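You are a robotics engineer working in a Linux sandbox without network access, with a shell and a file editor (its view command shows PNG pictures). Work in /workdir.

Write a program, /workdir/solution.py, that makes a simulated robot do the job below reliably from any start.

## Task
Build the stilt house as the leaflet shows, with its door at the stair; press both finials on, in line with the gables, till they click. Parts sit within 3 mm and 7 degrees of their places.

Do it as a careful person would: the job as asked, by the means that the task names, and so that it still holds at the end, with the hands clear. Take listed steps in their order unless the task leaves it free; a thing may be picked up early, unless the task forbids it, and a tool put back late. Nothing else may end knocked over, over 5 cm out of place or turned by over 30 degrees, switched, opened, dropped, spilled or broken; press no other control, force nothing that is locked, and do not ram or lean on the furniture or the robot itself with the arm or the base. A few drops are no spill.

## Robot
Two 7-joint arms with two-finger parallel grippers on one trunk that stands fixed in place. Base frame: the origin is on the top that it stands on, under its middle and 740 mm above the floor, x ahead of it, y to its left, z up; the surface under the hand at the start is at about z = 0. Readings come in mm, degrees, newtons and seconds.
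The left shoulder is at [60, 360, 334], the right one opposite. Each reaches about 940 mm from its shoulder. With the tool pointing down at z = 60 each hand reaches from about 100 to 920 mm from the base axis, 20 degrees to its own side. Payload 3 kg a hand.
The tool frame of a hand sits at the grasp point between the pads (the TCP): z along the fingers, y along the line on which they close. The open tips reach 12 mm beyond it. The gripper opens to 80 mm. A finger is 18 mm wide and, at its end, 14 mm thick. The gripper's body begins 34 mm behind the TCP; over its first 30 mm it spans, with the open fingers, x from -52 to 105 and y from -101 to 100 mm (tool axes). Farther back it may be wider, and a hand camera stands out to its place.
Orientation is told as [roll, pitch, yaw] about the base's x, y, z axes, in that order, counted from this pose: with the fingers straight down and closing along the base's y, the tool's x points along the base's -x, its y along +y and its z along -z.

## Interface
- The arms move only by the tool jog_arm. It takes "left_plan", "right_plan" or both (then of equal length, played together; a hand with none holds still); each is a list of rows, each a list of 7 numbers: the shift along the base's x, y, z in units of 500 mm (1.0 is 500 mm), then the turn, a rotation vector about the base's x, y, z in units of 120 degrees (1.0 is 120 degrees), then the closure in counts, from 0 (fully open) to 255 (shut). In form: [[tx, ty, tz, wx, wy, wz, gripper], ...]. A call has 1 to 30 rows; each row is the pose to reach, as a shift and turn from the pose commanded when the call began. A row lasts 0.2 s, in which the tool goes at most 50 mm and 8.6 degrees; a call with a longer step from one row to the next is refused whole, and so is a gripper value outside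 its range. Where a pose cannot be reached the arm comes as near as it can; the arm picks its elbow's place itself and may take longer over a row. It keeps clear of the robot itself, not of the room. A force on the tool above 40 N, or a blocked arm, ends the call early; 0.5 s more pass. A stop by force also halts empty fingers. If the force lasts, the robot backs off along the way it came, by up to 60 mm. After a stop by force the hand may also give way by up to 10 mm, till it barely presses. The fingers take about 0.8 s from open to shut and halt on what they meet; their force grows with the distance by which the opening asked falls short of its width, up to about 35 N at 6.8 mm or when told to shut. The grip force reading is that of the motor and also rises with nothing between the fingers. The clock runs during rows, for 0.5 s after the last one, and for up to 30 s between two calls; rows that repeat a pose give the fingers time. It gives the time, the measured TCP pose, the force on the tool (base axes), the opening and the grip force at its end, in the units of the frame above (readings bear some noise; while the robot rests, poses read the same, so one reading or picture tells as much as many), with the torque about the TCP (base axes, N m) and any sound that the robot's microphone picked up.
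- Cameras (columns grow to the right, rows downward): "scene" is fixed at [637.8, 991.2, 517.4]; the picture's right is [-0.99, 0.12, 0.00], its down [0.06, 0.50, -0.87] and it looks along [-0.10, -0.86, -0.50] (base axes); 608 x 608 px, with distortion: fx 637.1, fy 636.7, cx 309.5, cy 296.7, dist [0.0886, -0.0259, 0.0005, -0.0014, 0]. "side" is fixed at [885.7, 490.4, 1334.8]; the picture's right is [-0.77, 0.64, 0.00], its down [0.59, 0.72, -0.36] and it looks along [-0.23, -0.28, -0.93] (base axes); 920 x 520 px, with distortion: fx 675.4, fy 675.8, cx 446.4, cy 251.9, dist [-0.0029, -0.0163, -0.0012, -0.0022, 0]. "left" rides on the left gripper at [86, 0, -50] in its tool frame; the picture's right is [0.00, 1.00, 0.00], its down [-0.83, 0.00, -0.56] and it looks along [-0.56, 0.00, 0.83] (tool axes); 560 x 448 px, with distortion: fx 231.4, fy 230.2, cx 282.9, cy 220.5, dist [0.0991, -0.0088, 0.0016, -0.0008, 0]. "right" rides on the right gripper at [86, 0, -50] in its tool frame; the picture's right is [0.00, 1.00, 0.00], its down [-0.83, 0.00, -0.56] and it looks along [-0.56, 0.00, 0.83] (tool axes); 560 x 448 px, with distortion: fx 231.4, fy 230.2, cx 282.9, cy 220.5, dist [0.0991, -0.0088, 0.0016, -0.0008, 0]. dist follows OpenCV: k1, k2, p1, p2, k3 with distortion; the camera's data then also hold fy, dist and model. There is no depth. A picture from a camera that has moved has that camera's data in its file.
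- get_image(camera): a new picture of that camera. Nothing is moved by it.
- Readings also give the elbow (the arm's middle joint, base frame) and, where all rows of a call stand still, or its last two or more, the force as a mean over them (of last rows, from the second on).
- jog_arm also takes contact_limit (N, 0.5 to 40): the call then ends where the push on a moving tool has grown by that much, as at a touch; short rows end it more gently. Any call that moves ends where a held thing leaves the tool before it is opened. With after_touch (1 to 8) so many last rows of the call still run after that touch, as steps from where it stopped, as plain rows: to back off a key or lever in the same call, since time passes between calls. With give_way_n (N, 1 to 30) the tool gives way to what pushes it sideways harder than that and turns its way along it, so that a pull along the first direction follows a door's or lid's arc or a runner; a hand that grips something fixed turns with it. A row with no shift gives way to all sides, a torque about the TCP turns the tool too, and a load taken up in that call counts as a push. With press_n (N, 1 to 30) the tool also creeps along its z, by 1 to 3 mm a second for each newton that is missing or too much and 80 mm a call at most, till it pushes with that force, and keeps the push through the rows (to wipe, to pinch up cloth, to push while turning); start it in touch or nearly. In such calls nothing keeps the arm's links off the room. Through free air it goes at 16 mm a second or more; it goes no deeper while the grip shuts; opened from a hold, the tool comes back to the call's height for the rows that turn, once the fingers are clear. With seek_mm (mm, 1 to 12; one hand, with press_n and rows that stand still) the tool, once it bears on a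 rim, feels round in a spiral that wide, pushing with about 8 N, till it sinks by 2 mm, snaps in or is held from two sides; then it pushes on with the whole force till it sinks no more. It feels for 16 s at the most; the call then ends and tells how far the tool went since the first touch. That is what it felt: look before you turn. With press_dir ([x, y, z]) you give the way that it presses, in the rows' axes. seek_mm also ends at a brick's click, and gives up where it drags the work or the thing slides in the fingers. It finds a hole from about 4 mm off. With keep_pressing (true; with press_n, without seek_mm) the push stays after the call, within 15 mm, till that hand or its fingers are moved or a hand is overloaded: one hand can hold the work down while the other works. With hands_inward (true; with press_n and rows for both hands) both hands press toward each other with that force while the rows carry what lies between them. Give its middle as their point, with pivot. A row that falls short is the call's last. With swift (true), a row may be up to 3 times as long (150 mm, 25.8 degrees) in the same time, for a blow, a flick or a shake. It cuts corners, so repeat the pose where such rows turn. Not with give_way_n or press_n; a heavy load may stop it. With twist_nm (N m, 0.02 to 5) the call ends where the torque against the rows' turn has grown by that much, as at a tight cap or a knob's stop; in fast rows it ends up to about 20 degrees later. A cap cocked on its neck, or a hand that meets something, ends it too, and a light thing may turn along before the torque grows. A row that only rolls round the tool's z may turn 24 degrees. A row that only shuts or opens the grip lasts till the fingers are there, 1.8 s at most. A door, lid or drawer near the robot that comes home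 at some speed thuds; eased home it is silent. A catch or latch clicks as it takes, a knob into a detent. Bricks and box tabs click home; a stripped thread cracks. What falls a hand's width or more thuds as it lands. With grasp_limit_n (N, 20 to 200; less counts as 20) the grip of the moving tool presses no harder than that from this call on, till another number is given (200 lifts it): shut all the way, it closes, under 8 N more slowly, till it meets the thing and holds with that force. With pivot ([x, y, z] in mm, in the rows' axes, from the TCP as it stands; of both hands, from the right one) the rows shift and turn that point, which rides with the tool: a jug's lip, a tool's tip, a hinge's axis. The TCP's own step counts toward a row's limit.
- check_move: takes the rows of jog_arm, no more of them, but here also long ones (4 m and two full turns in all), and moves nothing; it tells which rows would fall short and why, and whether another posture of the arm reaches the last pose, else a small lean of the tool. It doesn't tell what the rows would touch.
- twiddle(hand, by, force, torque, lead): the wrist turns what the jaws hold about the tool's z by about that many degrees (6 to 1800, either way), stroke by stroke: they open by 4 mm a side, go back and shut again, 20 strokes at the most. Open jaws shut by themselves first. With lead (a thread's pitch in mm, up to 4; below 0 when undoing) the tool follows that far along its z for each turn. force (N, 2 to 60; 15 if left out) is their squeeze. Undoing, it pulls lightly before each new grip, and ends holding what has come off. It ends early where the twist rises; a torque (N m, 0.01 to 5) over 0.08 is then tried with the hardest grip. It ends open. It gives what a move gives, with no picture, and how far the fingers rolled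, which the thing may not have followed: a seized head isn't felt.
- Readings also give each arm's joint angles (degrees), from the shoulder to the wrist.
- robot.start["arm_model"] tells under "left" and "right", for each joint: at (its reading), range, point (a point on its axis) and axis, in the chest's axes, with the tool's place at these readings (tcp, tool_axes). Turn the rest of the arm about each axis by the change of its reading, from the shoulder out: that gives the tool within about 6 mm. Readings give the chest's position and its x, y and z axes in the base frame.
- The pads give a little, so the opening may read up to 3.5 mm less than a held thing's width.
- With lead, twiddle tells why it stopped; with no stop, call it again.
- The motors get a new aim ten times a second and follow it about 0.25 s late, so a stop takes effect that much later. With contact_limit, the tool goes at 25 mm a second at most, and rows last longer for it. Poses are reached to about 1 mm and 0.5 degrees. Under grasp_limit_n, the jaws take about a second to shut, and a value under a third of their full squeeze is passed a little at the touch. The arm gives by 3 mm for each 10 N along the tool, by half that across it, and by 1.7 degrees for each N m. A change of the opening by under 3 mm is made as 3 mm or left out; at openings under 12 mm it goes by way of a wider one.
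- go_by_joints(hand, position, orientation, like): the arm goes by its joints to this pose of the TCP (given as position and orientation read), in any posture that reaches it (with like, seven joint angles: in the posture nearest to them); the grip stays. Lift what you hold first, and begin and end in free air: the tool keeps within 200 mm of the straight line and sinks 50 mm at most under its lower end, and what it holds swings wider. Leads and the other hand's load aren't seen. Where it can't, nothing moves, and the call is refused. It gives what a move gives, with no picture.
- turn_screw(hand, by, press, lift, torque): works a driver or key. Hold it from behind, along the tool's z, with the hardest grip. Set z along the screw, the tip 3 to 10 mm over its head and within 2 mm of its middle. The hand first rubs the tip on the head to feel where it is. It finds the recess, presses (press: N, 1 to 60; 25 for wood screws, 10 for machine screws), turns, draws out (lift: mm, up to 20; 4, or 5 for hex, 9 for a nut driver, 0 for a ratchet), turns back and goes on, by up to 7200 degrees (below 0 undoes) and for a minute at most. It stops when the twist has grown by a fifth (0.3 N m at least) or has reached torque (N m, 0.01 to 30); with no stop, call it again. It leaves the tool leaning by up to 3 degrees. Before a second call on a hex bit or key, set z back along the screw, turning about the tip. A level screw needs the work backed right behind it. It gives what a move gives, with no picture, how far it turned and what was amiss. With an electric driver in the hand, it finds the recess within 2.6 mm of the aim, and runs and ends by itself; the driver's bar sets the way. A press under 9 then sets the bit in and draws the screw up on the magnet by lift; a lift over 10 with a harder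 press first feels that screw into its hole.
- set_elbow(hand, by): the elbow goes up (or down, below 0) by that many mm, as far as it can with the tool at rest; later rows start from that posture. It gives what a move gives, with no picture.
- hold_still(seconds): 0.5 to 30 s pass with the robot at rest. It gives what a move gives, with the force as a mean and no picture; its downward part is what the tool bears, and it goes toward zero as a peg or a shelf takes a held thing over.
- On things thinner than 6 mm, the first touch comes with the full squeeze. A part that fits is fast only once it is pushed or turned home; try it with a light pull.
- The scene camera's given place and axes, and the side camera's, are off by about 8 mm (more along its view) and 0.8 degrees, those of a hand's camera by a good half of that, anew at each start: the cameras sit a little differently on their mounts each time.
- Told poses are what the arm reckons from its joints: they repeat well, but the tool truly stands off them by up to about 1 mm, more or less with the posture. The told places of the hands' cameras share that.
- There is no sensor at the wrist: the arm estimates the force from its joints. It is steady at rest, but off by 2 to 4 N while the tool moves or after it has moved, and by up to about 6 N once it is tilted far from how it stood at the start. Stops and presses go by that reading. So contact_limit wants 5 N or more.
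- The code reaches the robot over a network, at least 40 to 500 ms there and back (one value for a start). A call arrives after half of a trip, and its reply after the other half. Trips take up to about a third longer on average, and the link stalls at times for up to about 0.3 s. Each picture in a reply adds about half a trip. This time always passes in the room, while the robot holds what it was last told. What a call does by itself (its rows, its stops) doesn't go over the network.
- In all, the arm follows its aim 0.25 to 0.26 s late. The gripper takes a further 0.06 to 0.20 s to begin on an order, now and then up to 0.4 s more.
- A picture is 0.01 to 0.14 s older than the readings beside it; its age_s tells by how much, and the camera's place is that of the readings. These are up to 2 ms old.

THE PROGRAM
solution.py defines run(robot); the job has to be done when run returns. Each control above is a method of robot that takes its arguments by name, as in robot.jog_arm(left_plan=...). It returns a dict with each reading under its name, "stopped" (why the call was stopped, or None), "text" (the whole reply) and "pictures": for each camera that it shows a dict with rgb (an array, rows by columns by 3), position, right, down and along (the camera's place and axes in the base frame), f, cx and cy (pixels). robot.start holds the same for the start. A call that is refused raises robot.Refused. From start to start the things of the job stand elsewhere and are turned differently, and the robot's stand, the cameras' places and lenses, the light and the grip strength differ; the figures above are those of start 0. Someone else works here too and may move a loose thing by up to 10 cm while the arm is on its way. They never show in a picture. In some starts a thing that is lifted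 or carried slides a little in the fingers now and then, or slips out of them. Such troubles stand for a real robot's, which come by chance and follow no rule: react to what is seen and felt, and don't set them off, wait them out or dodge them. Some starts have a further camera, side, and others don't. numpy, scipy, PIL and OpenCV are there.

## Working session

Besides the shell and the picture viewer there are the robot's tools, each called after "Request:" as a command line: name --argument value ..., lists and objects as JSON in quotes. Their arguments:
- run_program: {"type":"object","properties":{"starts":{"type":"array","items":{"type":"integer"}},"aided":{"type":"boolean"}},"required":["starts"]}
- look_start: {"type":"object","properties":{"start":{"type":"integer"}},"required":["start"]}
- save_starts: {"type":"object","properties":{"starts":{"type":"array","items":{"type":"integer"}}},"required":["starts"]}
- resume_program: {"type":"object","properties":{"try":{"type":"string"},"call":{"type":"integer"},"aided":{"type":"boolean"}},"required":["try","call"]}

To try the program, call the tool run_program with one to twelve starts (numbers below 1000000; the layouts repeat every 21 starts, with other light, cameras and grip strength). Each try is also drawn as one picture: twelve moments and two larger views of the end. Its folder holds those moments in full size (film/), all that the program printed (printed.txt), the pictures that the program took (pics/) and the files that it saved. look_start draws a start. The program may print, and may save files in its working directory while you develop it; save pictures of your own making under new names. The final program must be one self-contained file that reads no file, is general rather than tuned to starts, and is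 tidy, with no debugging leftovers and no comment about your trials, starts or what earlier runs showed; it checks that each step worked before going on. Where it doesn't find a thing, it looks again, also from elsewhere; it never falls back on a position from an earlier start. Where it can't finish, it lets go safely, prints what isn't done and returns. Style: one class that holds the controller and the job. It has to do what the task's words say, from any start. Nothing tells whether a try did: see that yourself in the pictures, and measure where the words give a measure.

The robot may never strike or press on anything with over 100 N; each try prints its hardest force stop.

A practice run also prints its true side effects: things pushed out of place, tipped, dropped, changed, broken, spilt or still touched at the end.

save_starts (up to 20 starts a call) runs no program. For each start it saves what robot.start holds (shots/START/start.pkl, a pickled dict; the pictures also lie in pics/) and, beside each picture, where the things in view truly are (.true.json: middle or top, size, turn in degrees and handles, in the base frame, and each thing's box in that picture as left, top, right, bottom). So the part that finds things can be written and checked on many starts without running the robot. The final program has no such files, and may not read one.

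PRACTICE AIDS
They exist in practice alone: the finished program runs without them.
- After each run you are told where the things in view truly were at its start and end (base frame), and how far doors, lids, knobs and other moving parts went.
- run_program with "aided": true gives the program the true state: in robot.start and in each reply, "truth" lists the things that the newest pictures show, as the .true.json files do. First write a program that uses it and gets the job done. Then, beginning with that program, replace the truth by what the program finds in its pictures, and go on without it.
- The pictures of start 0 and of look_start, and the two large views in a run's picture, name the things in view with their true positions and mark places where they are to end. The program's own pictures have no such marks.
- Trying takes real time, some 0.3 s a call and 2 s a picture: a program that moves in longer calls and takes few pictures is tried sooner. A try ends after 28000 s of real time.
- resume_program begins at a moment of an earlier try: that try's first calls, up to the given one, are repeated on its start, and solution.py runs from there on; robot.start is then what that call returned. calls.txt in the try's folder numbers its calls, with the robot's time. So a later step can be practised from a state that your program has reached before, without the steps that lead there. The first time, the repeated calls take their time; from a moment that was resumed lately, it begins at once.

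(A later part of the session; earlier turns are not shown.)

```bash
cd /workdir/dev; ls ../shots/10/pics ../shots/31/pics; cat mos.py; python - <<'EOF'
import json,glob
for s in (10,31,13,34,19):
  for f in glob.glob(f'/workdir/shots/{s}/pics/*.true.json'):
    for t in json.load(open(f))['things']:
        if t['name']=='leaflet' or 'fin' in t['name']: print(s,f[-16:],{k:v for k,v in t.items() if k!='box'})
EOF
```

```text
../shots/10/pics:
000_left.json
000_left.png
000_left.true.json
000_right.json
000_right.png
000_right.true.json
000_scene.json
000_scene.png
000_scene.true.json
000_side.json
000_side.png
000_side.true.json

../shots/31/pics:
000_left.json
000_left.png
000_left.true.json
000_right.json
000_right.png
000_right.true.json
000_scene.json
000_scene.png
000_scene.true.json
000_side.json
000_side.png
000_side.true.json
import sys,glob,pickle,numpy as np,cv2
def mosaic(ims,out,cols=3,scale=1.0,labels=None):
    ims=[cv2.resize(i,None,fx=scale,fy=scale,interpolation=cv2.INTER_CUBIC if scale>1 else cv2.INTER_AREA) if scale!=1 else i.copy() for i in ims]
    h=max(i.shape[0] for i in ims); w=max(i.shape[1] for i in ims)
    rows=(len(ims)+cols-1)//cols
    W=np.zeros((h*rows,w*cols,3),np.uint8)
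    for k,i in enumerate(ims):
        i=np.ascontiguousarray(i)
        if labels is not None: cv2.putText(i,str(labels[k]),(4,16),0,0.55,(255,0,255),2)
        W[h*(k//cols):h*(k//cols)+i.shape[0],w*(k%cols):w*(k%cols)+i.shape[1]]=i
    cv2.imwrite(out,W[...,::-1])
def load(f):
    r=pickle.load(open(f,'rb')); return list(r['pictures'].values())[0]
if __name__=='__main__':
    fs=sorted(glob.glob(sys.argv[1]+'/snap_*.pkl'))
    idx=[int(a) for a in sys.argv[3:]]
    mosaic([load(fs[i-1])['rgb'] for i in idx],sys.argv[2],labels=idx)
10 0_side.true.json {'name': 'crossed finial', 'centre': [250.0, 318.0, 8.0], 'size': [16.0, 25.0, 34.0], 'yaw': 12.0, 'tilt': 90, 'foot_top_z': [0.0, 16.0]}
10 0_side.true.json {'name': 'crossed finial', 'centre': [339.0, 406.0, 8.0], 'size': [16.0, 25.0, 34.0], 'yaw': 176.0, 'tilt': 90, 'foot_top_z': [0.0, 16.0]}
10 _scene.true.json {'name': 'crossed finial', 'centre': [250.0, 318.0, 8.0], 'size': [16.0, 25.0, 34.0], 'yaw': 12.0, 'tilt': 90, 'foot_top_z': [0.0, 16.0]}
10 _scene.true.json {'name': 'crossed finial', 'centre': [339.0, 406.0, 8.0], 'size': [16.0, 25.0, 34.0], 'yaw': 176.0, 'tilt': 90, 'foot_top_z': [0.0, 16.0]}
10 _right.true.json {'name': 'crossed finial', 'centre': [250.0, 318.0, 8.0], 'size': [16.0, 25.0, 34.0], 'yaw': 12.0, 'tilt': 90, 'foot_top_z': [0.0, 16.0]}
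10 _right.true.json {'name': 'crossed finial', 'centre': [339.0, 406.0, 8.0], 'size': [16.0, 25.0, 34.0], 'yaw': 176.0, 'tilt': 90, 'foot_top_z': [0.0, 16.0]}
10 0_left.true.json {'name': 'crossed finial', 'centre': [250.0, 318.0, 8.0], 'size': [16.0, 25.0, 34.0], 'yaw': 12.0, 'tilt': 90, 'foot_top_z': [0.0, 16.0]}
10 0_left.true.json {'name': 'crossed finial', 'centre': [339.0, 406.0, 8.0], 'size': [16.0, 25.0, 34.0], 'yaw': 176.0, 'tilt': 90, 'foot_top_z': [0.0, 16.0]}
31 0_side.true.json {'name': 'crossed finial', 'centre': [250.0, 318.0, 8.0], 'size': [16.0, 25.0, 34.0], 'yaw': 12.0, 'tilt': 90, 'foot_top_z': [0.0, 16.0]}
31 0_side.true.json {'name': 'crossed finial', 'centre': [339.0, 406.0, 8.0], 'size': [16.0, 25.0, 34.0], 'yaw': 176.0, 'tilt': 90, 'foot_top_z': [0.0, 16.0]}
31 _scene.true.json {'name': 'crossed finial', 'centre': [250.0, 318.0, 8.0], 'size': [16.0, 25.0, 34.0], 'yaw': 12.0, 'tilt': 90, 'foot_top_z': [0.0, 16.0]}
31 _scene.true.json {'name': 'crossed finial', 'centre': [339.0, 406.0, 8.0], 'size': [16.0, 25.0, 34.0], 'yaw': 176.0, 'tilt': 90, 'foot_top_z': [0.0, 16.0]}
31 _right.true.json {'name': 'crossed finial', 'centre': [250.0, 318.0, 8.0], 'size': [16.0, 25.0, 34.0], 'yaw': 12.0, 'tilt': 90, 'foot_top_z': [0.0, 16.0]}
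31 _right.true.json {'name': 'crossed finial', 'centre': [339.0, 406.0, 8.0], 'size': [16.0, 25.0, 34.0], 'yaw': 176.0, 'tilt': 90, 'foot_top_z': [0.0, 16.0]}
31 0_left.true.json {'name': 'crossed finial', 'centre': [250.0, 318.0, 8.0], 'size': [16.0, 25.0, 34.0], 'yaw': 12.0, 'tilt': 90, 'foot_top_z': [0.0, 16.0]}
31 0_left.true.json {'name': 'crossed finial', 'centre': [339.0, 406.0, 8.0], 'size': [16.0, 25.0, 34.0], 'yaw': 176.0, 'tilt': 90, 'foot_top_z': [0.0, 16.0]}
13 0_side.true.json {'name': 'crossed finial', 'centre': [249.0, 334.0, 8.0], 'size': [16.0, 25.0, 34.0], 'yaw': 151.0, 'tilt': 90, 'foot_top_z': [0.0, 16.0]}
13 0_side.true.json {'name': 'crossed finial', 'centre': [447.0, 477.0, 8.0], 'size': [16.0, 25.0, 34.0], 'yaw': 53.0, 'tilt': 90, 'foot_top_z': [0.0, 16.0]}
13 0_side.true.json {'name': 'leaflet', 'centre': [237.0, 69.0, 133.0], 'size': [420.0, 193.0, 265.0], 'yaw': 91.0, 'tilt': 0, 'foot_top_z': [0.0, 265.0]}
13 _scene.true.json {'name': 'crossed finial', 'centre': [249.0, 334.0, 8.0], 'size': [16.0, 25.0, 34.0], 'yaw': 151.0, 'tilt': 90, 'foot_top_z': [0.0, 16.0]}
13 _scene.true.json {'name': 'crossed finial', 'centre': [447.0, 477.0, 8.0], 'size': [16.0, 25.0, 34.0], 'yaw': 53.0, 'tilt': 90, 'foot_top_z': [0.0, 16.0]}
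13 _scene.true.json {'name': 'leaflet', 'centre': [237.0, 69.0, 133.0], 'size': [420.0, 193.0, 265.0], 'yaw': 91.0, 'tilt': 0, 'foot_top_z': [0.0, 265.0]}
13 _right.true.json {'name': 'crossed finial', 'centre': [249.0, 334.0, 8.0], 'size': [16.0, 25.0, 34.0], 'yaw': 151.0, 'tilt': 90, 'foot_top_z': [0.0, 16.0]}
13 _right.true.json {'name': 'crossed finial', 'centre': [447.0, 477.0, 8.0], 'size': [16.0, 25.0, 34.0], 'yaw': 53.0, 'tilt': 90, 'foot_top_z': [0.0, 16.0]}
13 _right.true.json {'name': 'leaflet', 'centre': [237.0, 69.0, 133.0], 'size': [420.0, 193.0, 265.0], 'yaw': 91.0, 'tilt': 0, 'foot_top_z': [0.0, 265.0]}
13 0_left.true.json {'name': 'crossed finial', 'centre': [249.0, 334.0, 8.0], 'size': [16.0, 25.0, 34.0], 'yaw': 151.0, 'tilt': 90, 'foot_top_z': [0.0, 16.0]}
13 0_left.true.json {'name': 'crossed finial', 'centre': [447.0, 477.0, 8.0], 'size': [16.0, 25.0, 34.0], 'yaw': 53.0, 'tilt': 90, 'foot_top_z': [0.0, 16.0]}
13 0_left.true.json {'name': 'leaflet', 'centre': [237.0, 69.0, 133.0], 'size': [420.0, 193.0, 265.0], 'yaw': 91.0, 'tilt': 0, 'foot_top_z': [0.0, 265.0]}
34 0_side.true.json {'name': 'crossed finial', 'centre': [249.0, 334.0, 8.0], 'size': [16.0, 25.0, 34.0], 'yaw': 151.0, 'tilt': 90, 'foot_top_z': [0.0, 16.0]}
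34 0_side.true.json {'name': 'crossed finial', 'centre': [447.0, 477.0, 8.0], 'size': [16.0, 25.0, 34.0], 'yaw': 53.0, 'tilt': 90, 'foot_top_z': [0.0, 16.0]}
34 0_side.true.json {'name': 'leaflet', 'centre': [237.0, 69.0, 133.0], 'size': [420.0, 193.0, 265.0], 'yaw': 91.0, 'tilt': 0, 'foot_top_z': [0.0, 265.0]}
34 _scene.true.json {'name': 'crossed finial', 'centre': [249.0, 334.0, 8.0], 'size': [16.0, 25.0, 34.0], 'yaw': 151.0, 'tilt': 90, 'foot_top_z': [0.0, 16.0]}
34 _scene.true.json {'name': 'crossed finial', 'centre': [447.0, 477.0, 8.0], 'size': [16.0, 25.0, 34.0], 'yaw': 53.0, 'tilt': 90, 'foot_top_z': [0.0, 16.0]}
34 _scene.true.json {'name': 'leaflet', 'centre': [237.0, 69.0, 133.0], 'size': [420.0, 193.0, 265.0], 'yaw': 91.0, 'tilt': 0, 'foot_top_z': [0.0, 265.0]}
34 _right.true.json {'name': 'crossed finial', 'centre': [249.0, 334.0, 8.0], 'size': [16.0, 25.0, 34.0], 'yaw': 151.0, 'tilt': 90, 'foot_top_z': [0.0, 16.0]}
34 _right.true.json {'name': 'crossed finial', 'centre': [447.0, 477.0, 8.0], 'size': [16.0, 25.0, 34.0], 'yaw': 53.0, 'tilt': 90, 'foot_top_z': [0.0, 16.0]}
34 _right.true.json {'name': 'leaflet', 'centre': [237.0, 69.0, 133.0], 'size': [420.0, 193.0, 265.0], 'yaw': 91.0, 'tilt': 0, 'foot_top_z': [0.0, 265.0]}
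34 0_left.true.json {'name': 'crossed finial', 'centre': [249.0, 334.0, 8.0], 'size': [16.0, 25.0, 34.0], 'yaw': 151.0, 'tilt': 90, 'foot_top_z': [0.0, 16.0]}
34 0_left.true.json {'name': 'crossed finial', 'centre': [447.0, 477.0, 8.0], 'size': [16.0, 25.0, 34.0], 'yaw': 53.0, 'tilt': 90, 'foot_top_z': [0.0, 16.0]}
34 0_left.true.json {'name': 'leaflet', 'centre': [237.0, 69.0, 133.0], 'size': [420.0, 193.0, 265.0], 'yaw': 91.0, 'tilt': 0, 'foot_top_z': [0.0, 265.0]}
19 0_side.true.json {'name': 'crossed finial', 'centre': [499.0, 507.0, 8.0], 'size': [16.0, 25.0, 34.0], 'yaw': -16.0, 'tilt': 90, 'foot_top_z': [0.0, 16.0]}
19 0_side.true.json {'name': 'crossed finial', 'centre': [222.0, 344.0, 8.0], 'size': [16.0, 25.0, 34.0], 'yaw': 18.0, 'tilt': 90, 'foot_top_z': [0.0, 16.0]}
19 0_side.true.json {'name': 'leaflet', 'centre': [207.0, 48.0, 133.0], 'size': [420.0, 193.0, 265.0], 'yaw': 92.0, 'tilt': 0, 'foot_top_z': [0.0, 265.0]}
19 _scene.true.json {'name': 'crossed finial', 'centre': [499.0, 507.0, 8.0], 'size': [16.0, 25.0, 34.0], 'yaw': -16.0, 'tilt': 90, 'foot_top_z': [0.0, 16.0]}
19 _scene.true.json {'name': 'crossed finial', 'centre': [222.0, 344.0, 8.0], 'size': [16.0, 25.0, 34.0], 'yaw': 18.0, 'tilt': 90, 'foot_top_z': [0.0, 16.0]}
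19 _scene.true.json {'name': 'leaflet', 'centre': [207.0, 48.0, 133.0], 'size': [420.0, 193.0, 265.0], 'yaw': 92.0, 'tilt': 0, 'foot_top_z': [0.0, 265.0]}
19 _right.true.json {'name': 'crossed finial', 'centre': [499.0, 507.0, 8.0], 'size': [16.0, 25.0, 34.0], 'yaw': -16.0, 'tilt': 90, 'foot_top_z': [0.0, 16.0]}
19 _right.true.json {'name': 'crossed finial', 'centre': [222.0, 344.0, 8.0], 'size': [16.0, 25.0, 34.0], 'yaw': 18.0, 'tilt': 90, 'foot_top_z': [0.0, 16.0]}
19 _right.true.json {'name': 'leaflet', 'centre': [207.0, 48.0, 133.0], 'size': [420.0, 193.0, 265.0], 'yaw': 92.0, 'tilt': 0, 'foot_top_z': [0.0, 265.0]}
19 0_left.true.json {'name': 'crossed finial', 'centre': [499.0, 507.0, 8.0], 'size': [16.0, 25.0, 34.0], 'yaw': -16.0, 'tilt': 90, 'foot_top_z': [0.0, 16.0]}
19 0_left.true.json {'name': 'crossed finial', 'centre': [222.0, 344.0, 8.0], 'size': [16.0, 25.0, 34.0], 'yaw': 18.0, 'tilt': 90, 'foot_top_z': [0.0, 16.0]}
19 0_left.true.json {'name': 'leaflet', 'centre': [207.0, 48.0, 133.0], 'size': [420.0, 193.0, 265.0], 'yaw': 92.0, 'tilt': 0, 'foot_top_z': [0.0, 265.0]}
```

```bash
cd /workdir/dev; python - <<'EOF'
from mos import *
ims=[cv2.imread(f'/workdir/shots/{s}/pics/000_side.png')[...,::-1][40:480,150:850] for s in (10,13,19,18)]
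mosaic(ims,'/workdir/v/a.png',cols=2,labels=[10,13,19,18])
import json
for s in range(21):
    L=[t for k in (s,s+21) for f in glob.glob(f'/workdir/shots/{k}/pics/*.true.json') for t in json.load(open(f))['things']]
    le=[t for t in L if t['name']=='leaflet'][:1]
    print(s,[(t['centre'][:2],t['yaw']) for t in le],sorted({(*t['centre'][:2],t['yaw']) for t in L if 'fin' in t['name']}), {tuple(t['centre'][:2]) for t in L if 'jar' in t['name']})
EOF
```

```text
0 [([224.0, 53.0], 102.0)] [(316.0, 353.0, 172.0), (426.0, 436.0, -115.0)] {(622.0, 570.0)}
1 [] [(324.0, 461.0, -37.0), (638.0, 508.0, 103.0)] {(323.0, 386.0), (324.0, 386.0)}
2 [] [(659.0, 414.0, -72.0), (683.0, 262.0, 32.0)] {(328.0, 324.0)}
3 [] [(366.0, 497.0, -11.0), (382.0, 195.0, -4.0)] {(481.0, 495.0)}
4 [([216.0, 4.0], 105.0)] [(513.0, 588.0, -95.0), (701.0, 388.0, 153.0)] {(709.0, 332.0)}
5 [([198.0, 64.0], 100.0)] [(325.0, 384.0, 99.0), (630.0, 494.0, -87.0), (631.0, 493.0, -87.0)] {(711.0, 218.0), (711.0, 219.0)}
6 [] [(422.0, 17.0, -169.0), (611.0, 390.0, -107.0)] {(514.0, 418.0)}
7 [([205.0, 83.0], 91.0)] [(511.0, 567.0, -172.0), (526.0, 475.0, -149.0)] {(667.0, 185.0)}
8 [([200.0, 84.0], 91.0)] [(279.0, 351.0, 109.0), (657.0, 489.0, 13.0)] {(377.0, 144.0), (377.0, 145.0)}
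9 [([220.0, 77.0], 77.0)] [(519.0, 399.0, 92.0), (558.0, 496.0, -91.0)] {(432.0, 256.0)}
10 [] [(250.0, 318.0, 12.0), (339.0, 406.0, 176.0)] {(304.0, 561.0)}
11 [([260.0, 173.0], 91.0)] [(498.0, 558.0, 85.0), (499.0, 558.0, 85.0), (613.0, 546.0, 166.0)] {(527.0, 483.0)}
12 [] [(260.0, 480.0, -63.0), (329.0, 377.0, -157.0)] {(547.0, 532.0)}
13 [([237.0, 69.0], 91.0)] [(249.0, 334.0, 151.0), (447.0, 477.0, 53.0)] {(392.0, 469.0)}
14 [([231.0, 73.0], 100.0)] [(302.0, 376.0, 39.0), (486.0, 136.0, 171.0), (486.0, 137.0, 171.0)] {(632.0, 225.0)}
15 [([246.0, -2.0], 86.0)] [(234.0, 442.0, -28.0), (411.0, 478.0, 3.0)] {(283.0, 291.0)}
16 [([274.0, 113.0], 89.0)] [(305.0, 371.0, -137.0), (632.0, 265.0, 71.0)] {(452.0, 537.0)}
17 [([215.0, 35.0], 88.0)] [(429.0, 118.0, -87.0), (588.0, 428.0, 48.0)] {(527.0, 510.0)}
18 [([265.0, 39.0], 91.0)] [(260.0, 453.0, -148.0), (337.0, 382.0, -103.0)] {(407.0, 294.0)}
19 [([207.0, 48.0], 92.0)] [(222.0, 344.0, 18.0), (499.0, 507.0, -16.0)] {(167.0, 576.0)}
20 [([242.0, 156.0], 86.0)] [(519.0, 512.0, 58.0), (633.0, 435.0, -29.0)] {(367.0, 478.0)}
```

View /workdir/v/a.png

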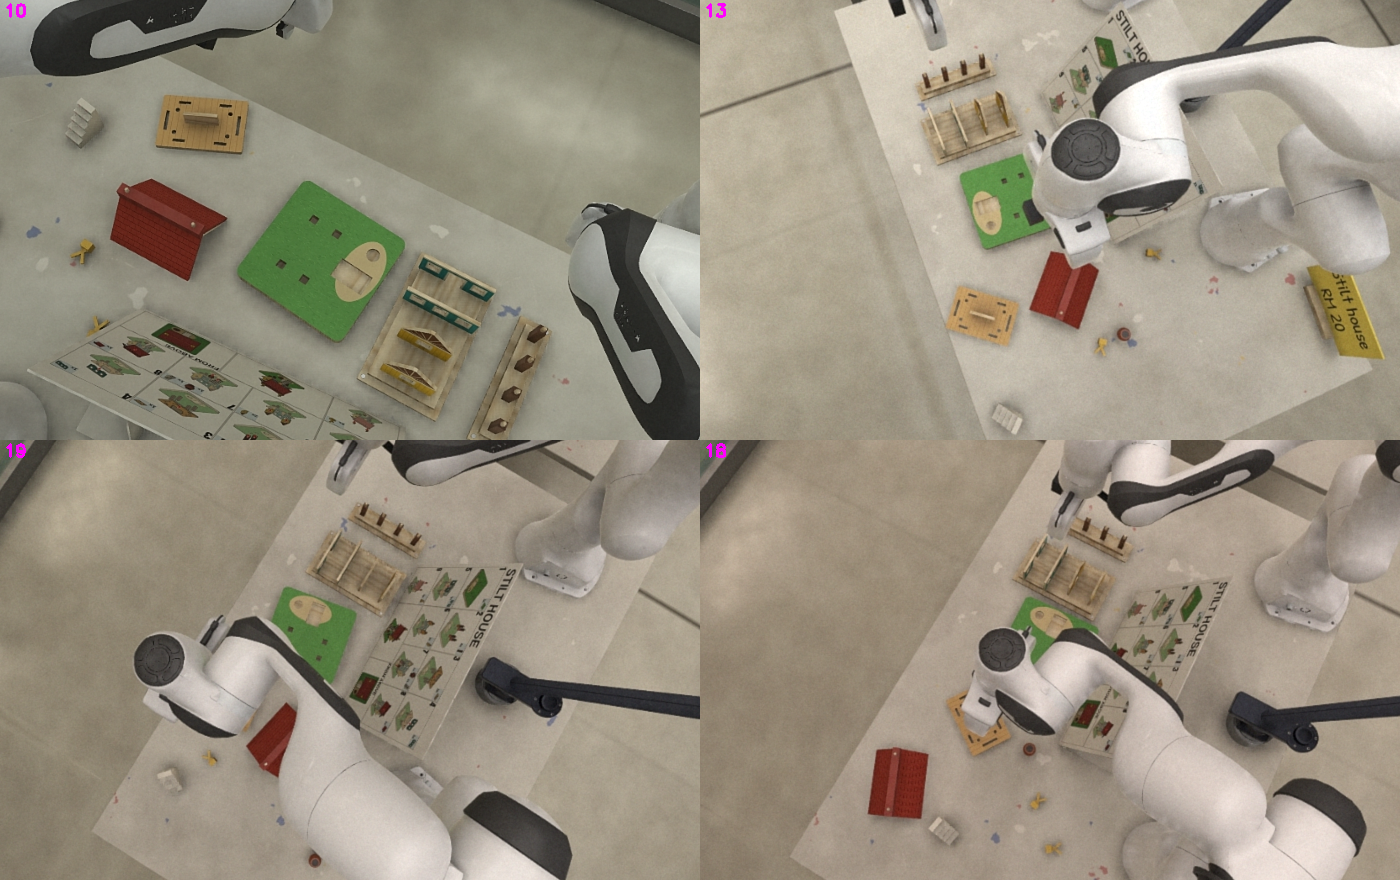

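```bash
cd /workdir/dev; diff <(cat /tmp/src_017/p2* /tmp/src_017/p3* /tmp/src_017/p7*) <(cat ../src/p2* ../src/p3* ../src/p7*) | grep '^[<>]' | cut -c1-170; grep -n -A8 "def finial_shape" /tmp/src_017/p2* | tail -1; ls ../runs | grep -E "start(10|13|19|18|31|34|52|55|60)$"
```

```text
<     def on_top(self, outlines, height):
<         return [(self.on_plane(outline, height), np.array([0, 0, 1.0])) for outline in outlines]
>     def on_top(self, outlines, height, up=1.0):
>         return [(self.on_plane(outline, height), np.array([0, 0, up])) for outline in outlines]
<                                    ((0, 0, z), axis, 12, (0, 8, 15)) for z in (50, 40, 18)
<                                    for axis in np.eye(3)[:2]])
>                                    ((0, 0, z), axis, 12, (0, 7, 11, 15)) for z in (50, 40, 25, 10)
>                                    for axis in np.eye(3)[:2]]
>                                + [((0, 0, 35.5), (0, 0, 1), 71, (7, 10))])
<             solids, lambda point, normal: "tan" if normal[2] > 0.5 and point[2] < 9 else "any",
<             self.on_top(holes, 8), step=2.5, colour="tan", symmetry=2,
>             solids, lambda point, normal: "tan" if abs(normal[2]) > 0.5 and point[2] < 9 else "any",
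>             self.on_top(holes, 8) + self.on_top(holes, 0, -1), step=2.5, colour="tan", symmetry=2,
>         by_faces = [(x, 42) for x in (0, -18, 18, -45, 45)] + [(x, 4) for x in (-45, 45)]
>         by_edges = [(-34, 21, 58), (34, 21, 58), (-56, 25, 50), (56, 25, 50),
>                     (0, 44.5, 11) if door else (0, 25, 50)]
<                                pinches=[((x, 0, 42), (0, 1, 0), 5, (0,))
<                                         for x in (0, -18, 18, -45, 45)])
>                                pinches=[((x, 0, z), (0, 1, 0), 5, (0,)) for x, z in by_faces]
>                                + [((x, 0, z), (0, 0, 1), width, self.SHALLOW) for x, z, width in by_edges])
<                                pinches=[((0, 0, z), (0, 1, 0), 5, (0,)) for z in (70, 78)])
>                                pinches=[((x, 0, z), (0, 1, 0), 5, (0,))
>                                         for x, z in ((0, 70), (0, 78), (-28, 45), (28, 45), (0, 4))]
>                                + [((0, 0, -11.5), (1, 0, 0), 36, self.SHALLOW)])
<                                         for x, y in self.oval(0, 0, 1, 24)[:12]])
>                                         for x, y in self.oval(0, 0, 1, 24)[:12]]
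>                                + [((0, 0, 16.5), (0, 0, 1), 33, (3,))])
<                                + [((0, 0, 10), (0, 1, 0), 54, (10, 16))])
>                                + [((0, 0, 10), (0, 1, 0), 54, (10, 16)), ((0, 21.6, 28.5), (0, 0, 1), 57, (0, 10))])
<                                pinches=[((x, 0, 76), (0, 1, 0), 16, (0, 4)) for x in (0, -20, 20)])
>                                pinches=[((x, 0, 76), (0, 1, 0), 16, (0, 4)) for x in (0, -20, 20)]
>                                + [((x, 48 * side, 10), (0, 0.766 * side, 0.643), 4, (0,))
>                                   for x in (0, -60, 60) for side in (-1, 1)])
<                                + [((0, 0, 17), (0, 0, 1), 34, (6, 9, 12))])
>                                + [((0, 0, 17.1), (0, 0, 1), 34.3, (6, 9, 12))])
<         turn = end[:2, :3] @ start[:2, :3].T
<         return np.degrees(np.arctan2(turn[1, 0] - turn[0, 1], turn[0, 0] + turn[1, 1]))
>         turn = end[..., :2, :3] @ start[:2, :3].T
>         return np.degrees(np.arctan2(turn[..., 1, 0] - turn[..., 0, 1], turn[..., 0, 0] + turn[..., 1, 1]))
<         """The known things that no hand holds."""
<         return self.without(self.things, [*left_out, *(arm.load for arm in self.arms.values())])
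>         """The things that no hand holds; a missing one is taken to be where it was last."""
>         return self.without(self.things + self.missing,
>                             [*left_out, *(arm.load for arm in self.arms.values())])
<         return (boxes * pose[axis, :3]).min(axis=1).sum(axis=1).min() + pose[axis, 3]
>         row = pose[..., axis, :3]
>         reach = row @ boxes.sum(axis=1).T - abs(row) @ (boxes[:, 1] - boxes[:, 0]).T
>         return reach.min(axis=-1) / 2 + pose[..., axis, 3]
<         """How far a hand is from things, from the shoulders' columns and from what lies behind."""
>         """How far a hand is from things, from the shoulders' columns and from what lies behind.
> 
>         The very tips of the fingers do not count: they may come down on what a flat part lies on.
>         """
<         if self.least(boxes[:2], tool, 2) < 1:
>         boxes[:2, 1, 2] -= 2
>         if self.least(boxes[:2], tool, 2) < 2:
210-        return self.make_shape(solids, lambda *_: "yellow", [socket], step=1, colour="yellow",
007_start19
008_start52
008_start55
008_start60
018_start10
018_start13
018_start18
```

```bash
cd /workdir/dev; ls ../runs | grep -E "^01[5-8]" | tr '\n' ' '; sed -i "s#glob.glob('/workdir/src/p\*.py')#glob.glob(__import__('os').environ.get('SRC','/workdir/src')+'/p*.py')#" off.py; cat > /tmp/t1.py <<'EOF'
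import sys; sys.path.insert(0,'/workdir/dev')
from fake import *
for s,kind in ((10,'finial'),(13,'finial'),(19,'gable'),(19,'finial'),(18,'finial'),(15,'finial'),(15,'jar'),(19,'jar')):
    b=layout(s)
    if not hasattr(b,'missing'): b.missing=[]
    t=min(b.of_kind(kind),key=lambda t:t.pose[0,3]); b.things=[x for x in b.things if x is t or x.kind in b.FIXTURES+('board',)]
    p=b.plan_move(t,[t.pose])
    print(s,kind,t.pose[:3,3],p and (p.arm.name,p.grasp.width,round(p.cost),b.lean(p.pick.low.tool,(0,0,-1)).round(),p.pick.low.tool[:3,2],p.pick.low.opening))
EOF
SRC=/tmp/src_017 python /tmp/t1.py; python /tmp/t1.py
```

```text
015_start0 016_start0 016_start1 016_start2 016_start4 017_start0 017_start11 017_start12 017_start14 017_start15 017_start2 017_start3 017_start4 017_start5 017_start6 017_start7 017_start9 018_start1 018_start10 018_start13 018_start16 018_start17 018_start18 018_start3 018_start8 10 finial [233.25 314.44   8.  ] None
13 finial [263.98 325.7    8.  ] None
19 gable [348.  -60.   15.5] ('right', 5, 111, np.float64(10.0), array([-0.  , -0.17, -0.98]), 25)
19 finial [205.71 338.71   8.  ] None
18 finial [274.52 462.08   8.  ] ('left', 16, 23, np.float64(10.0), array([ 0.15,  0.09, -0.98]), 36)
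15 finial [218.88 450.04   8.  ] ('left', 16, 76, np.float64(40.0), array([-0.57,  0.3 , -0.77]), 36)
15 jar [283. 291.   0.] ('left', 29, 65, np.float64(40.0), array([-0.45, -0.45, -0.77]), 49)
19 jar [167. 576.   0.] ('left', 29, 24, np.float64(20.0), array([-0.3 , -0.17, -0.94]), 49)
10 finial [233.25 314.44   8.  ] None
13 finial [263.98 325.7    8.  ] None
19 gable [348.  -60.   15.5] None
19 finial [205.71 338.71   8.  ] None
18 finial [274.52 462.08   8.  ] ('left', 16, 23, np.float64(10.0), array([ 0.15,  0.09, -0.98]), 36)
15 finial [218.88 450.04   8.  ] ('left', 16, 76, np.float64(40.0), array([-0.57,  0.3 , -0.77]), 36)
15 jar [283. 291.   0.] ('left', 29, 65, np.float64(40.0), array([-0.45, -0.45, -0.77]), 49)
19 jar [167. 576.   0.] ('left', 29, 24, np.float64(20.0), array([-0.3 , -0.17, -0.94]), 49)
```

```bash
cd /workdir/dev; python - <<'EOF'
from ed import *
sub('p2','for x, z in ((0, 70), (0, 78), (-28, 45), (28, 45), (0, 4))]','for x, z in ((0, 70), (0, 78), (0, 87), (-28, 45), (28, 45), (0, 4))]')
sub('p2','''                               + [((0, 0, 17.1), (0, 0, 1), 34.3, (6, 9, 12))])''','''                               + [((0, 0, 17.1), (0, 0, 1), 34.3, (6, 9, 12))]
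                               + [((0, 1.5 * side, 16.4), (0, 0.581 * side, 0.814), 37.8, (6, 8, 10, 12))
                                  for side in (-1, 1)])''')
EOF
python /tmp/t1.py
```

```text
10 finial [233.25 314.44   8.  ] None
13 finial [263.98 325.7    8.  ] None
19 gable [348.  -60.   15.5] ('right', 5, 19, np.float64(0.0), array([ 0.,  0., -1.]), 25)
19 finial [205.71 338.71   8.  ] None
18 finial [274.52 462.08   8.  ] ('left', 16, 23, np.float64(10.0), array([ 0.15,  0.09, -0.98]), 36)
15 finial [218.88 450.04   8.  ] ('left', 16, 76, np.float64(40.0), array([-0.57,  0.3 , -0.77]), 36)
15 jar [283. 291.   0.] ('left', 29, 65, np.float64(40.0), array([-0.45, -0.45, -0.77]), 49)
19 jar [167. 576.   0.] ('left', 29, 24, np.float64(20.0), array([-0.3 , -0.17, -0.94]), 49)
```

```bash
cd /workdir/dev; cat > /tmp/t2.py <<'EOF'
import sys; sys.path.insert(0,'/workdir/dev')
from fake import *
import collections
for s,kind in ((10,'finial'),(13,'finial'),(19,'finial')):
    b=layout(s)
    t=min(b.of_kind(kind),key=lambda t:t.pose[0,3]); b.things=[x for x in b.things if x is t or x.kind in b.FIXTURES+('board',)]
    le=b.of_kind('leaflet')[0]; print(s,b.middle(t),le.pose[:3,3])
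    arm=b.arms['left']; rows=collections.defaultdict(dict)
    for g in b.grasps(t.shape):
        tool=t.pose@g.tool
        if b.awkwardness(arm,tool,75)==np.inf or abs(tool[2,1])>0.1: continue
        az=round(np.degrees(np.arctan2(tool[1,1],tool[0,1]))); lean=round(np.degrees(np.arcsin(-tool[2,0])))
        gl=min(b.box_gap(b.hand_boxes(g.width+8),b.over(tool,h),[le],25) for h in (0,12,30,60))
        ga=min(b.hand_gap(b.over(tool,h),g.width+8,[],25) for h in (0,12,30,60))
        j=b.posture_for(arm,tool); st=b.stance(arm,tool,opening=g.width+8,load=t,grasp=inv(g.tool))
        ac=st and b.access(arm,t,t.pose,g,g.width+8)
        rows[az][lean]=max(rows[az].get(lean,(-99,)),(min(gl,ga),f'{lean}:{gl:.0f},{ga:.0f}{"A" if ac else "S" if st else "j" if j is not None else "-"}'))
    for az in sorted(rows): print('  ',az,*[v[1] for k,v in sorted(rows[az].items())])
EOF
python /tmp/t2.py
```

```text
10 [250. 318.   8.] [225.  50.   0.]
   -168 -40:-5,-10j -30:-8,-9j -20:-8,-4j -10:-8,1S 0:-8,2- 10:-8,1S 20:-8,9j
   -132 -40:-8,-67j -30:-8,-49j -20:-8,-30j -10:-8,-7j 0:-8,7S 10:-8,22j 20:-8,16j
   -78 -40:-8,-68j -30:-8,-51- -20:-8,-27j -10:-8,-6j 0:-8,8S 10:-8,25- 20:-8,16j
   -24 -40:-8,0j -30:-8,0j -20:-8,2j -10:-8,4S 0:-8,7S 10:-3,1j 20:10,3j
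   12 -40:-8,11S -30:-8,22j -20:-8,9j -10:-8,1S 0:-8,2S 10:-8,1S 20:5,-4j
   48 -40:-8,11S -30:-8,22j -20:-8,25j -10:-8,22j 0:-8,7S 10:-8,-7j 20:-8,-30j
   102 -40:-8,11A -30:-8,22j -20:-8,25j -10:-8,19- 0:-8,6j 10:-8,-6- 20:-8,-27-
   156 -40:-4,11S -30:-8,13j -20:-8,3j -10:-8,5S 0:-8,7- 10:-8,4- 20:-8,2-
13 [249. 334.   8.] [237.  69.   0.]
   -173 -40:-7,-5j -30:-8,-4j -20:-8,0j -10:-8,1S 0:-8,3S 10:-8,0S 20:-8,2j
   -119 -40:-8,-54j -30:-8,-36- -20:-8,-12j -10:-8,9- 0:-8,21- 10:-8,25j 20:-8,16j
   -65 -40:-8,-61j -30:-8,-50j -20:-8,-33j -10:-8,-11S 0:-8,4- 10:-8,19- 20:-8,16j
   -29 -40:-8,-12- -30:-8,-11j -20:-8,-7j -10:-8,-2S 0:-8,2j 10:-8,-5j 20:8,4j
   7 -40:-8,11S -30:-8,14j -20:-8,2j -10:-8,0S 0:-8,3S 10:-8,1S 20:8,0j
   61 -40:-8,11A -30:-8,22S -20:-8,25j -10:-8,25j 0:-8,13S 10:-8,4S 20:-8,-12j
   115 -40:-8,11A -30:-8,22j -20:-8,25j -10:-8,19j 0:-8,4S 10:-8,-11- 20:-8,-33-
   151 -40:-5,11S -30:-8,22j -20:-8,4j -10:-8,-5j 0:-8,2S 10:-8,-2- 20:-8,-7-
19 [222. 344.   8.] [207.  48.   0.]
   -162 -40:22,-39j -30:7,-38S -20:-8,-33j -10:-8,-30S 0:-8,-22- 10:-8,-20j 20:-8,-13-
   -126 -40:7,-78j -30:-1,-73- -20:-6,-58- -10:-8,-36j 0:-8,-11- 10:-8,1j 20:-8,16-
   -72 -40:-8,-78j -30:-8,-75- -20:-8,-53- -10:-8,-31j 0:-8,-8j 10:-8,5- 20:-8,16-
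   -18 -40:-8,-29- -30:-8,-28j -20:-8,-26j -10:-8,-26- 0:1,-23S 10:23,-21j 20:25,-18j
   18 -40:-8,5j -30:-8,-3j -20:-8,-13S -10:-8,-20S 0:-8,-22j 10:5,-30j 20:25,-33-
   54 -40:-8,11S -30:-8,19j -20:-8,9- -10:-8,-2j 0:-8,-11S 10:-8,-36j 20:-6,-58-
   108 -40:-8,11A -30:-8,9j -20:-8,-4- -10:-8,-10j 0:-8,-23- 10:-8,-33- 20:-8,-53-
   162 -40:21,-6j -30:4,-13- -20:-8,-18j -10:-8,-21j 0:-8,-23- 10:-8,-26- 20:-8,-26-
```

```bash
cd /workdir/dev; cat > /tmp/t3.py <<'EOF'
import sys; sys.path.insert(0,'/workdir/dev')
from fake import *
import collections
for s,kind in ((10,'finial'),(13,'finial'),(19,'finial')):
    b=layout(s)
    t=min(b.of_kind(kind),key=lambda t:t.pose[0,3]); b.things=[x for x in b.things if x is t or x.kind in b.FIXTURES+('board',)]
    le=b.of_kind('leaflet')[0]; print(s,b.middle(t),le.pose[:3,3])
    for az in range(0,360,15):
        row=[]
        for lean in (-50,-45,-40,-30,-20,-10,0,10,20):
            tool=b.pose(b.middle(t))@b.spun(az-90)@b.pose(turn=(0,lean,0))@b.TOOL_DOWN
            tool=tool@b.pose((0,0,-8)); tool=b.raised(tool,max(0,4-b.least(b.hand_boxes(40),tool,2)))
            gl=min(b.box_gap(b.hand_boxes(40),b.over(tool,h),[le],25) for h in (0,12,30))+8
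            ga=min(b.box_distances(b.hand_boxes(40), b.carry(inv(b.over(tool,h)), b.feet[:, :3]).T).min() *0+ (b.box_distances(b.hand_boxes(40), b.carry(inv(b.over(tool,h)), b.feet[:, :3]).T) - b.feet[:, 3]).min() for h in (0,30))
            if min(gl,ga)<6: continue
            r=''
            for arm in b.arms.values():
                j=b.posture_for(arm,tool); r+=arm.name[0]+('-' if j is None else '%d/%d'%(b.leeway(arm,j),b.link_gap(b.changed(arm,joints=j),b.things)))
            row.append(f'{lean}:{gl:.0f},{ga:.0f},z{b.least(b.hand_boxes(40)[:2],tool,2):.0f} {r}')
        if row: print('  ',az,' | '.join(row))
EOF
python /tmp/t3.py
```

```text
10 [250. 318.   8.] [225.  50.   0.]
   0 -50:33,15,z48 l-r- | -45:33,12,z39 l-r- | -40:33,13,z30 l-r- | -30:33,11,z12 l-r- | -20:24,10,z4 l2/-15r16/-30 | -10:9,12,z4 l7/-29r15/-29
   285 -50:15,97,z48 l15/91r- | -45:11,94,z39 l12/83r-
   300 -50:22,90,z48 l13/107r- | -45:21,87,z39 l10/108r- | -40:18,86,z30 l8/87r-
   315 -50:27,68,z48 l10/107r- | -45:27,65,z39 l8/108r- | -40:26,61,z30 l5/103r- | -30:19,50,z12 l2/53r- | -20:8,41,z4 l2/15r33/-19
   330 -50:33,44,z48 l7/107r- | -45:32,42,z39 l5/108r- | -40:32,39,z30 l3/108r- | -30:29,32,z12 l2/53r- | -20:19,24,z4 l2/15r31/-29
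   345 -50:33,27,z48 l3/106r- | -45:33,25,z39 l2/108r- | -40:33,23,z30 l2/107r- | -30:31,21,z12 l-r- | -20:20,18,z4 l2/-1r28/-34 | -10:8,16,z4 l2/-32r28/-27
13 [249. 334.   8.] [237.  69.   0.]
   0 -50:33,15,z48 l2/106r- | -45:33,15,z39 l-r- | -40:33,14,z30 l-r- | -30:31,11,z12 l-r- | -20:20,10,z4 l2/-19r16/-29
   285 -50:9,96,z48 l15/83r-
   300 -50:18,88,z48 l13/107r- | -45:17,86,z39 l10/88r- | -40:9,84,z30 l8/79r-
   315 -50:23,73,z48 l11/107r- | -45:23,70,z39 l8/108r- | -40:23,66,z30 l6/95r- | -30:10,54,z12 l2/46r-
   330 -50:29,48,z48 l7/107r- | -45:29,45,z39 l5/108r- | -40:28,42,z30 l3/103r- | -30:25,33,z12 l2/46r- | -20:16,25,z4 l-r24/-37
   345 -50:33,28,z48 l4/107r- | -45:33,26,z39 l2/108r- | -40:33,23,z30 l2/107r- | -30:27,20,z12 l-r- | -20:17,15,z4 l-r22/-38
19 [222. 344.   8.] [207.  48.   0.]
   135 20:16,19,z4 l-r27/-19
   285 -50:22,70,z48 l11/107r- | -45:15,68,z39 l8/105r- | -40:7,66,z30 l5/87r-
   300 -50:33,62,z48 l9/107r- | -45:33,60,z39 l6/108r- | -40:28,58,z30 l3/102r- | -30:13,56,z12 l2/65r-
   315 -50:33,55,z48 l7/107r- | -45:33,51,z39 l4/108r- | -40:33,47,z30 l2/108r- | -30:33,34,z12 l2/73r- | -20:23,19,z4 l-r27/-19
   330 -50:33,28,z48 l4/106r- | -45:33,25,z39 l2/108r- | -40:33,21,z30 l2/107r- | -30:33,12,z12 l-r-
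```

```bash
cd /workdir/dev; cat > /tmp/t4.py <<'EOF'
import sys; sys.path.insert(0,'/workdir/dev')
from fake import *
import collections,itertools
for s,kind in ((10,'finial'),(13,'finial'),(19,'finial')):
    b=layout(s)
    t=min(b.of_kind(kind),key=lambda t:t.pose[0,3]); b.things=[x for x in b.things if x.kind in b.FIXTURES+('board',)]
    le=b.of_kind('leaflet')[0]; print(s,b.middle(t),le.pose[:3,3]); R=[]; arm=b.arms['left']
    for az,lean,tilt,op in itertools.product(range(0,360,15),(-20,-10,0,10,20,30,40),(-40,-30,-20,-10,0,10,20,30,40),(0,40,80)):
        tool=b.spun(az-90)@b.pose(turn=(0,lean,0))@b.pose(turn=(tilt,0,0))@b.TOOL_DOWN
        side=-np.sign(tool[2,1]+1e-9); tip=b.carry(tool,np.array([0,side*(op/2+7),12]))
        tool=b.moved(tool,b.middle(t)+(-27,0,0)-tip); tool=b.raised(tool,3-b.least(b.hand_boxes(op)[:2],tool,2))
        g=min(b.hand_gap(b.raised(tool,h),op,[le]) for h in (0,30))
        if g<3: continue
        st=b.stance(arm,tool)
        if st: R.append((min(g,b.link_gap(st,b.things)-8),az,lean,tilt,op,round(g),round(b.link_gap(st,b.things)),round(b.leeway(arm,st.joints))))
    for r in sorted(R)[::-1][:8]: print('  ',r[1:])
    print(len(R),'best with no tilt',[r[1:] for r in sorted(R)[::-1] if r[3]==0][:3],'closed',[r[1:] for r in sorted(R)[::-1] if r[4]==0][:3])
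EOF
python /tmp/t4.py
```

```text
10 [250. 318.   8.] [225.  50.   0.]
   (120, 40, -20, 40, 4, 83, 6)
   (150, 40, 20, 40, 3, 71, 5)
   (150, 40, 30, 80, 3, 73, 7)
3 best with no tilt [] closed []
13 [249. 334.   8.] [237.  69.   0.]
0 best with no tilt [] closed []
19 [222. 344.   8.] [207.  48.   0.]
   (135, 40, 30, 80, 8, 70, 5)
   (285, -20, -10, 80, 6, 67, 12)
2 best with no tilt [] closed []
```

```bash
cd /workdir/dev; cat rp.py sn.py; ls -la ../runs/018_start13 ../runs/018_start10 | head -50
```

```text
"""offline access to recorded tries"""
from off import *
def records(run):
    run=glob.glob(f'/workdir/runs/{run}*')[0] if not run.startswith('/') else run
    f=open(run+'/replay.pkl','rb'); R=[]; SN=[]
    while True:
        try: r=pickle.load(f)
        except Exception: break
        (SN if r[0]=='snap' else R).append(r)
    return run,R,SN
def decode(rep):
    rep=dict(rep); rep['pictures']={k:dict(p,rgb=cv2.imdecode(p['rgb'],1)) for k,p in rep['pictures'].items()}; return rep
def from_state(st,start):
    b=B(NS(start=start))
    b.things=[NS(**dict(t,shape=b.shapes[t['kind']])) for t in st['things']]; b.board=([t for t in b.things if t.kind=='board']+[None])[0]
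    for h,a in b.arms.items():
        vars(a).update(st['arms'][h])
        if isinstance(a.load,int): a.load=b.things[a.load]
    return b
def views_between(b,R,lo,hi):
    V={}
    for n in range(lo,hi+1):
        name,kw,rep=R[n]
        if name=='get_image': V[n]=b.make_view(b.arms[kw['camera']],decode(rep)['pictures'][kw['camera']])
        elif 'left_position' in rep: b.note_readings(rep)
    return V
def snap(R,sn):
    """sn: a snap record -> builder, views, subject things"""
    _,tag,st=sn; b=from_state(st,st.get('start') or START(R)); V=[]
    for d in st['views']:
        pic=decode(R[d['call']][2])['pictures'][d['arm']]
        V.append(NS(**dict(d,arm=b.arms[d['arm']],maps=None,image=cv2.GaussianBlur(pic['rgb'].astype(np.float32),(0,0),0.5))))
    return b,V,[b.things[i] if isinstance(i,int) else NS(**dict(i,shape=b.shapes[i['kind']])) for i in st['subjects']]
def START(R):
    return R[0][2] if 'arm_model' in R[0][2] else pickle.load(open('/workdir/shots/0/start.pkl','rb'))
"""sn.py run:call[:tag] ..: draws the last snapshot at these calls"""
from rp import *
def show(specs,out='/workdir/v/a.png',size=300,pad=20,cols=4):
    ims=[]; L=[]; cache={}
    for spec in specs:
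        name,call,*tag=spec.split(':')
        if name not in cache: cache[name]=records(name)
        run,R,SN=cache[name]
        c=[s for s in SN if s[2]['call']==int(call) and not s[1].startswith('pre') and (not tag or s[1]==tag[0])]
        b,V,T=snap(R,c[-1]); b.things=b.without(b.things,T)+T
        for v in V[:3]:
            for d in (0,1): ims.append(draw(b,v,T,crop=T,size=size,pad=pad,dots=d)); L.append(f'{spec[-10:]} {b.merit(T[0],[v]):.2f}' if d else '')
    mosaic(ims,out,cols=cols,labels=L)
if __name__=='__main__': show(sys.argv[1:])
../runs/018_start10:
total 34712
drwxr-xr-x  2 agent agent     4096 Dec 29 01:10 .
drwxr-xr-x 48 agent agent     4096 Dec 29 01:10 ..
-rw-r--r--  1 agent agent     4487 Jan  1  1970 calls.txt
-rw-r--r--  1 agent agent    17174 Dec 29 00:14 cp_115.pkl
-rw-r--r--  1 agent agent    17174 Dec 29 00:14 cp_137.pkl
-rw-r--r--  1 agent agent    17174 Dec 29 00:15 cp_161.pkl
-rw-r--r--  1 agent agent    17174 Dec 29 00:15 cp_189.pkl
-rw-r--r--  1 agent agent    17174 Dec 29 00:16 cp_209.pkl
-rw-r--r--  1 agent agent    17173 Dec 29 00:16 cp_221.pkl
-rw-r--r--  1 agent agent    15405 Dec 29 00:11 cp_43.pkl
-rw-r--r--  1 agent agent    16852 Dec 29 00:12 cp_67.pkl
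-rw-r--r--  1 agent agent    16852 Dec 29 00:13 cp_91.pkl
-rw-r--r--  1 agent agent    16863 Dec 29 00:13 fall_0.pkl
-rw-r--r--  1 agent agent    17185 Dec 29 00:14 fall_1.pkl
-rw-r--r--  1 agent agent    17185 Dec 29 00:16 fall_11.pkl
-rw-r--r--  1 agent agent    17185 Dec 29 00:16 fall_4.pkl
-rw-r--r--  1 agent agent    16704 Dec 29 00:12 fall_5.pkl
-rw-r--r--  1 agent agent    17185 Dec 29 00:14 fall_6.pkl
-rw-r--r--  1 agent agent    17185 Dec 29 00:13 fall_7.pkl
-rw-r--r--  1 agent agent    17185 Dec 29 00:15 fall_9.pkl
-rw-r--r--  1 agent agent  1117935 Jan  1  1970 film.png
-rw-r--r--  1 agent agent     6047 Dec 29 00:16 log.txt
-rw-r--r--  1 agent agent      218 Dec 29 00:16 printed.txt
-rw-r--r--  1 agent agent 33942467 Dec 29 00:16 replay.pkl
-rw-r--r--  1 agent agent   106957 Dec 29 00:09 solution.py

../runs/018_start13:
total 1588
drwxr-xr-x  2 agent agent    4096 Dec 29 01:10 .
drwxr-xr-x 48 agent agent    4096 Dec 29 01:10 ..
-rw-r--r--  1 agent agent    6088 Jan  1  1970 calls.txt
-rw-r--r--  1 agent agent   17152 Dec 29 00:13 cp_111.pkl
-rw-r--r--  1 agent agent   17152 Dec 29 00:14 cp_132.pkl
-rw-r--r--  1 agent agent   17152 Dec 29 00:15 cp_159.pkl
-rw-r--r--  1 agent agent   17152 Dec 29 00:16 cp_192.pkl
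-rw-r--r--  1 agent agent   17152 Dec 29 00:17 cp_216.pkl
-rw-r--r--  1 agent agent   17152 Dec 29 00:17 cp_249.pkl
-rw-r--r--  1 agent agent   17151 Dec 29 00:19 cp_298.pkl
-rw-r--r--  1 agent agent   15383 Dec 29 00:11 cp_44.pkl
-rw-r--r--  1 agent agent   16186 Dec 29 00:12 cp_67.pkl
-rw-r--r--  1 agent agent   17152 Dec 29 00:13 cp_90.pkl
-rw-r--r--  1 agent agent   17163 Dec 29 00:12 fall_0.pkl
-rw-r--r--  1 agent agent   17163 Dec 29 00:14 fall_1.pkl
-rw-r--r--  1 agent agent   17163 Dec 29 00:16 fall_10.pkl
-rw-r--r--  1 agent agent   17163 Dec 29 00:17 fall_11.pkl
-rw-r--r--  1 agent agent   17163 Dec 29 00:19 fall_4.pkl
-rw-r--r--  1 agent agent   15716 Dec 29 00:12 fall_5.pkl
-rw-r--r--  1 agent agent   17163 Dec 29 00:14 fall_6.pkl
```

```bash
cd /workdir/dev; cat > x_hand.py <<'EOF'

def MAIN(s):
    s.take_stock(); s.seats = s.make_seats(); checkpoint(s, s.robot.n)
    L, R = s.arms['left'], s.arms['right']; V = []
    le = s.of_kind('leaflet')[0]; print('Trying leaflet', le.pose[:3, 3], s.twist(np.eye(4), le.pose))
    for a in ((250, 300, 100), 380, -150, 35), ((250, 300, 100), 330, -110, 30), ((230, 320, 60), 330, -170, 45), ((230, 260, 100), 300, -80, 45):
        v = s.look_from(L, *a)
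        if v: V.append(v)
    for yaw in (0, 90, -90, 170):
        st = s.stance(L, s.pose((560, 180, 190), (0, 0, yaw)) @ s.TOOL_DOWN)
        if st and s.try_travel(L, st):
            v = s.look_from(R, (560, 180, 300), 330, 90, 15) if yaw == 0 else s.look(R)
            v and V.append(v)
    snapshot(s, 'hand', V, [])
EOF
sed -i "s/s.things = \[Record(\*\*dict(t, shape/s.things = [Record(**dict({'astray': False, **t}, shape/" harness.py; ./build.sh dev dev/x_hand.py
```

```text
(no output)
```

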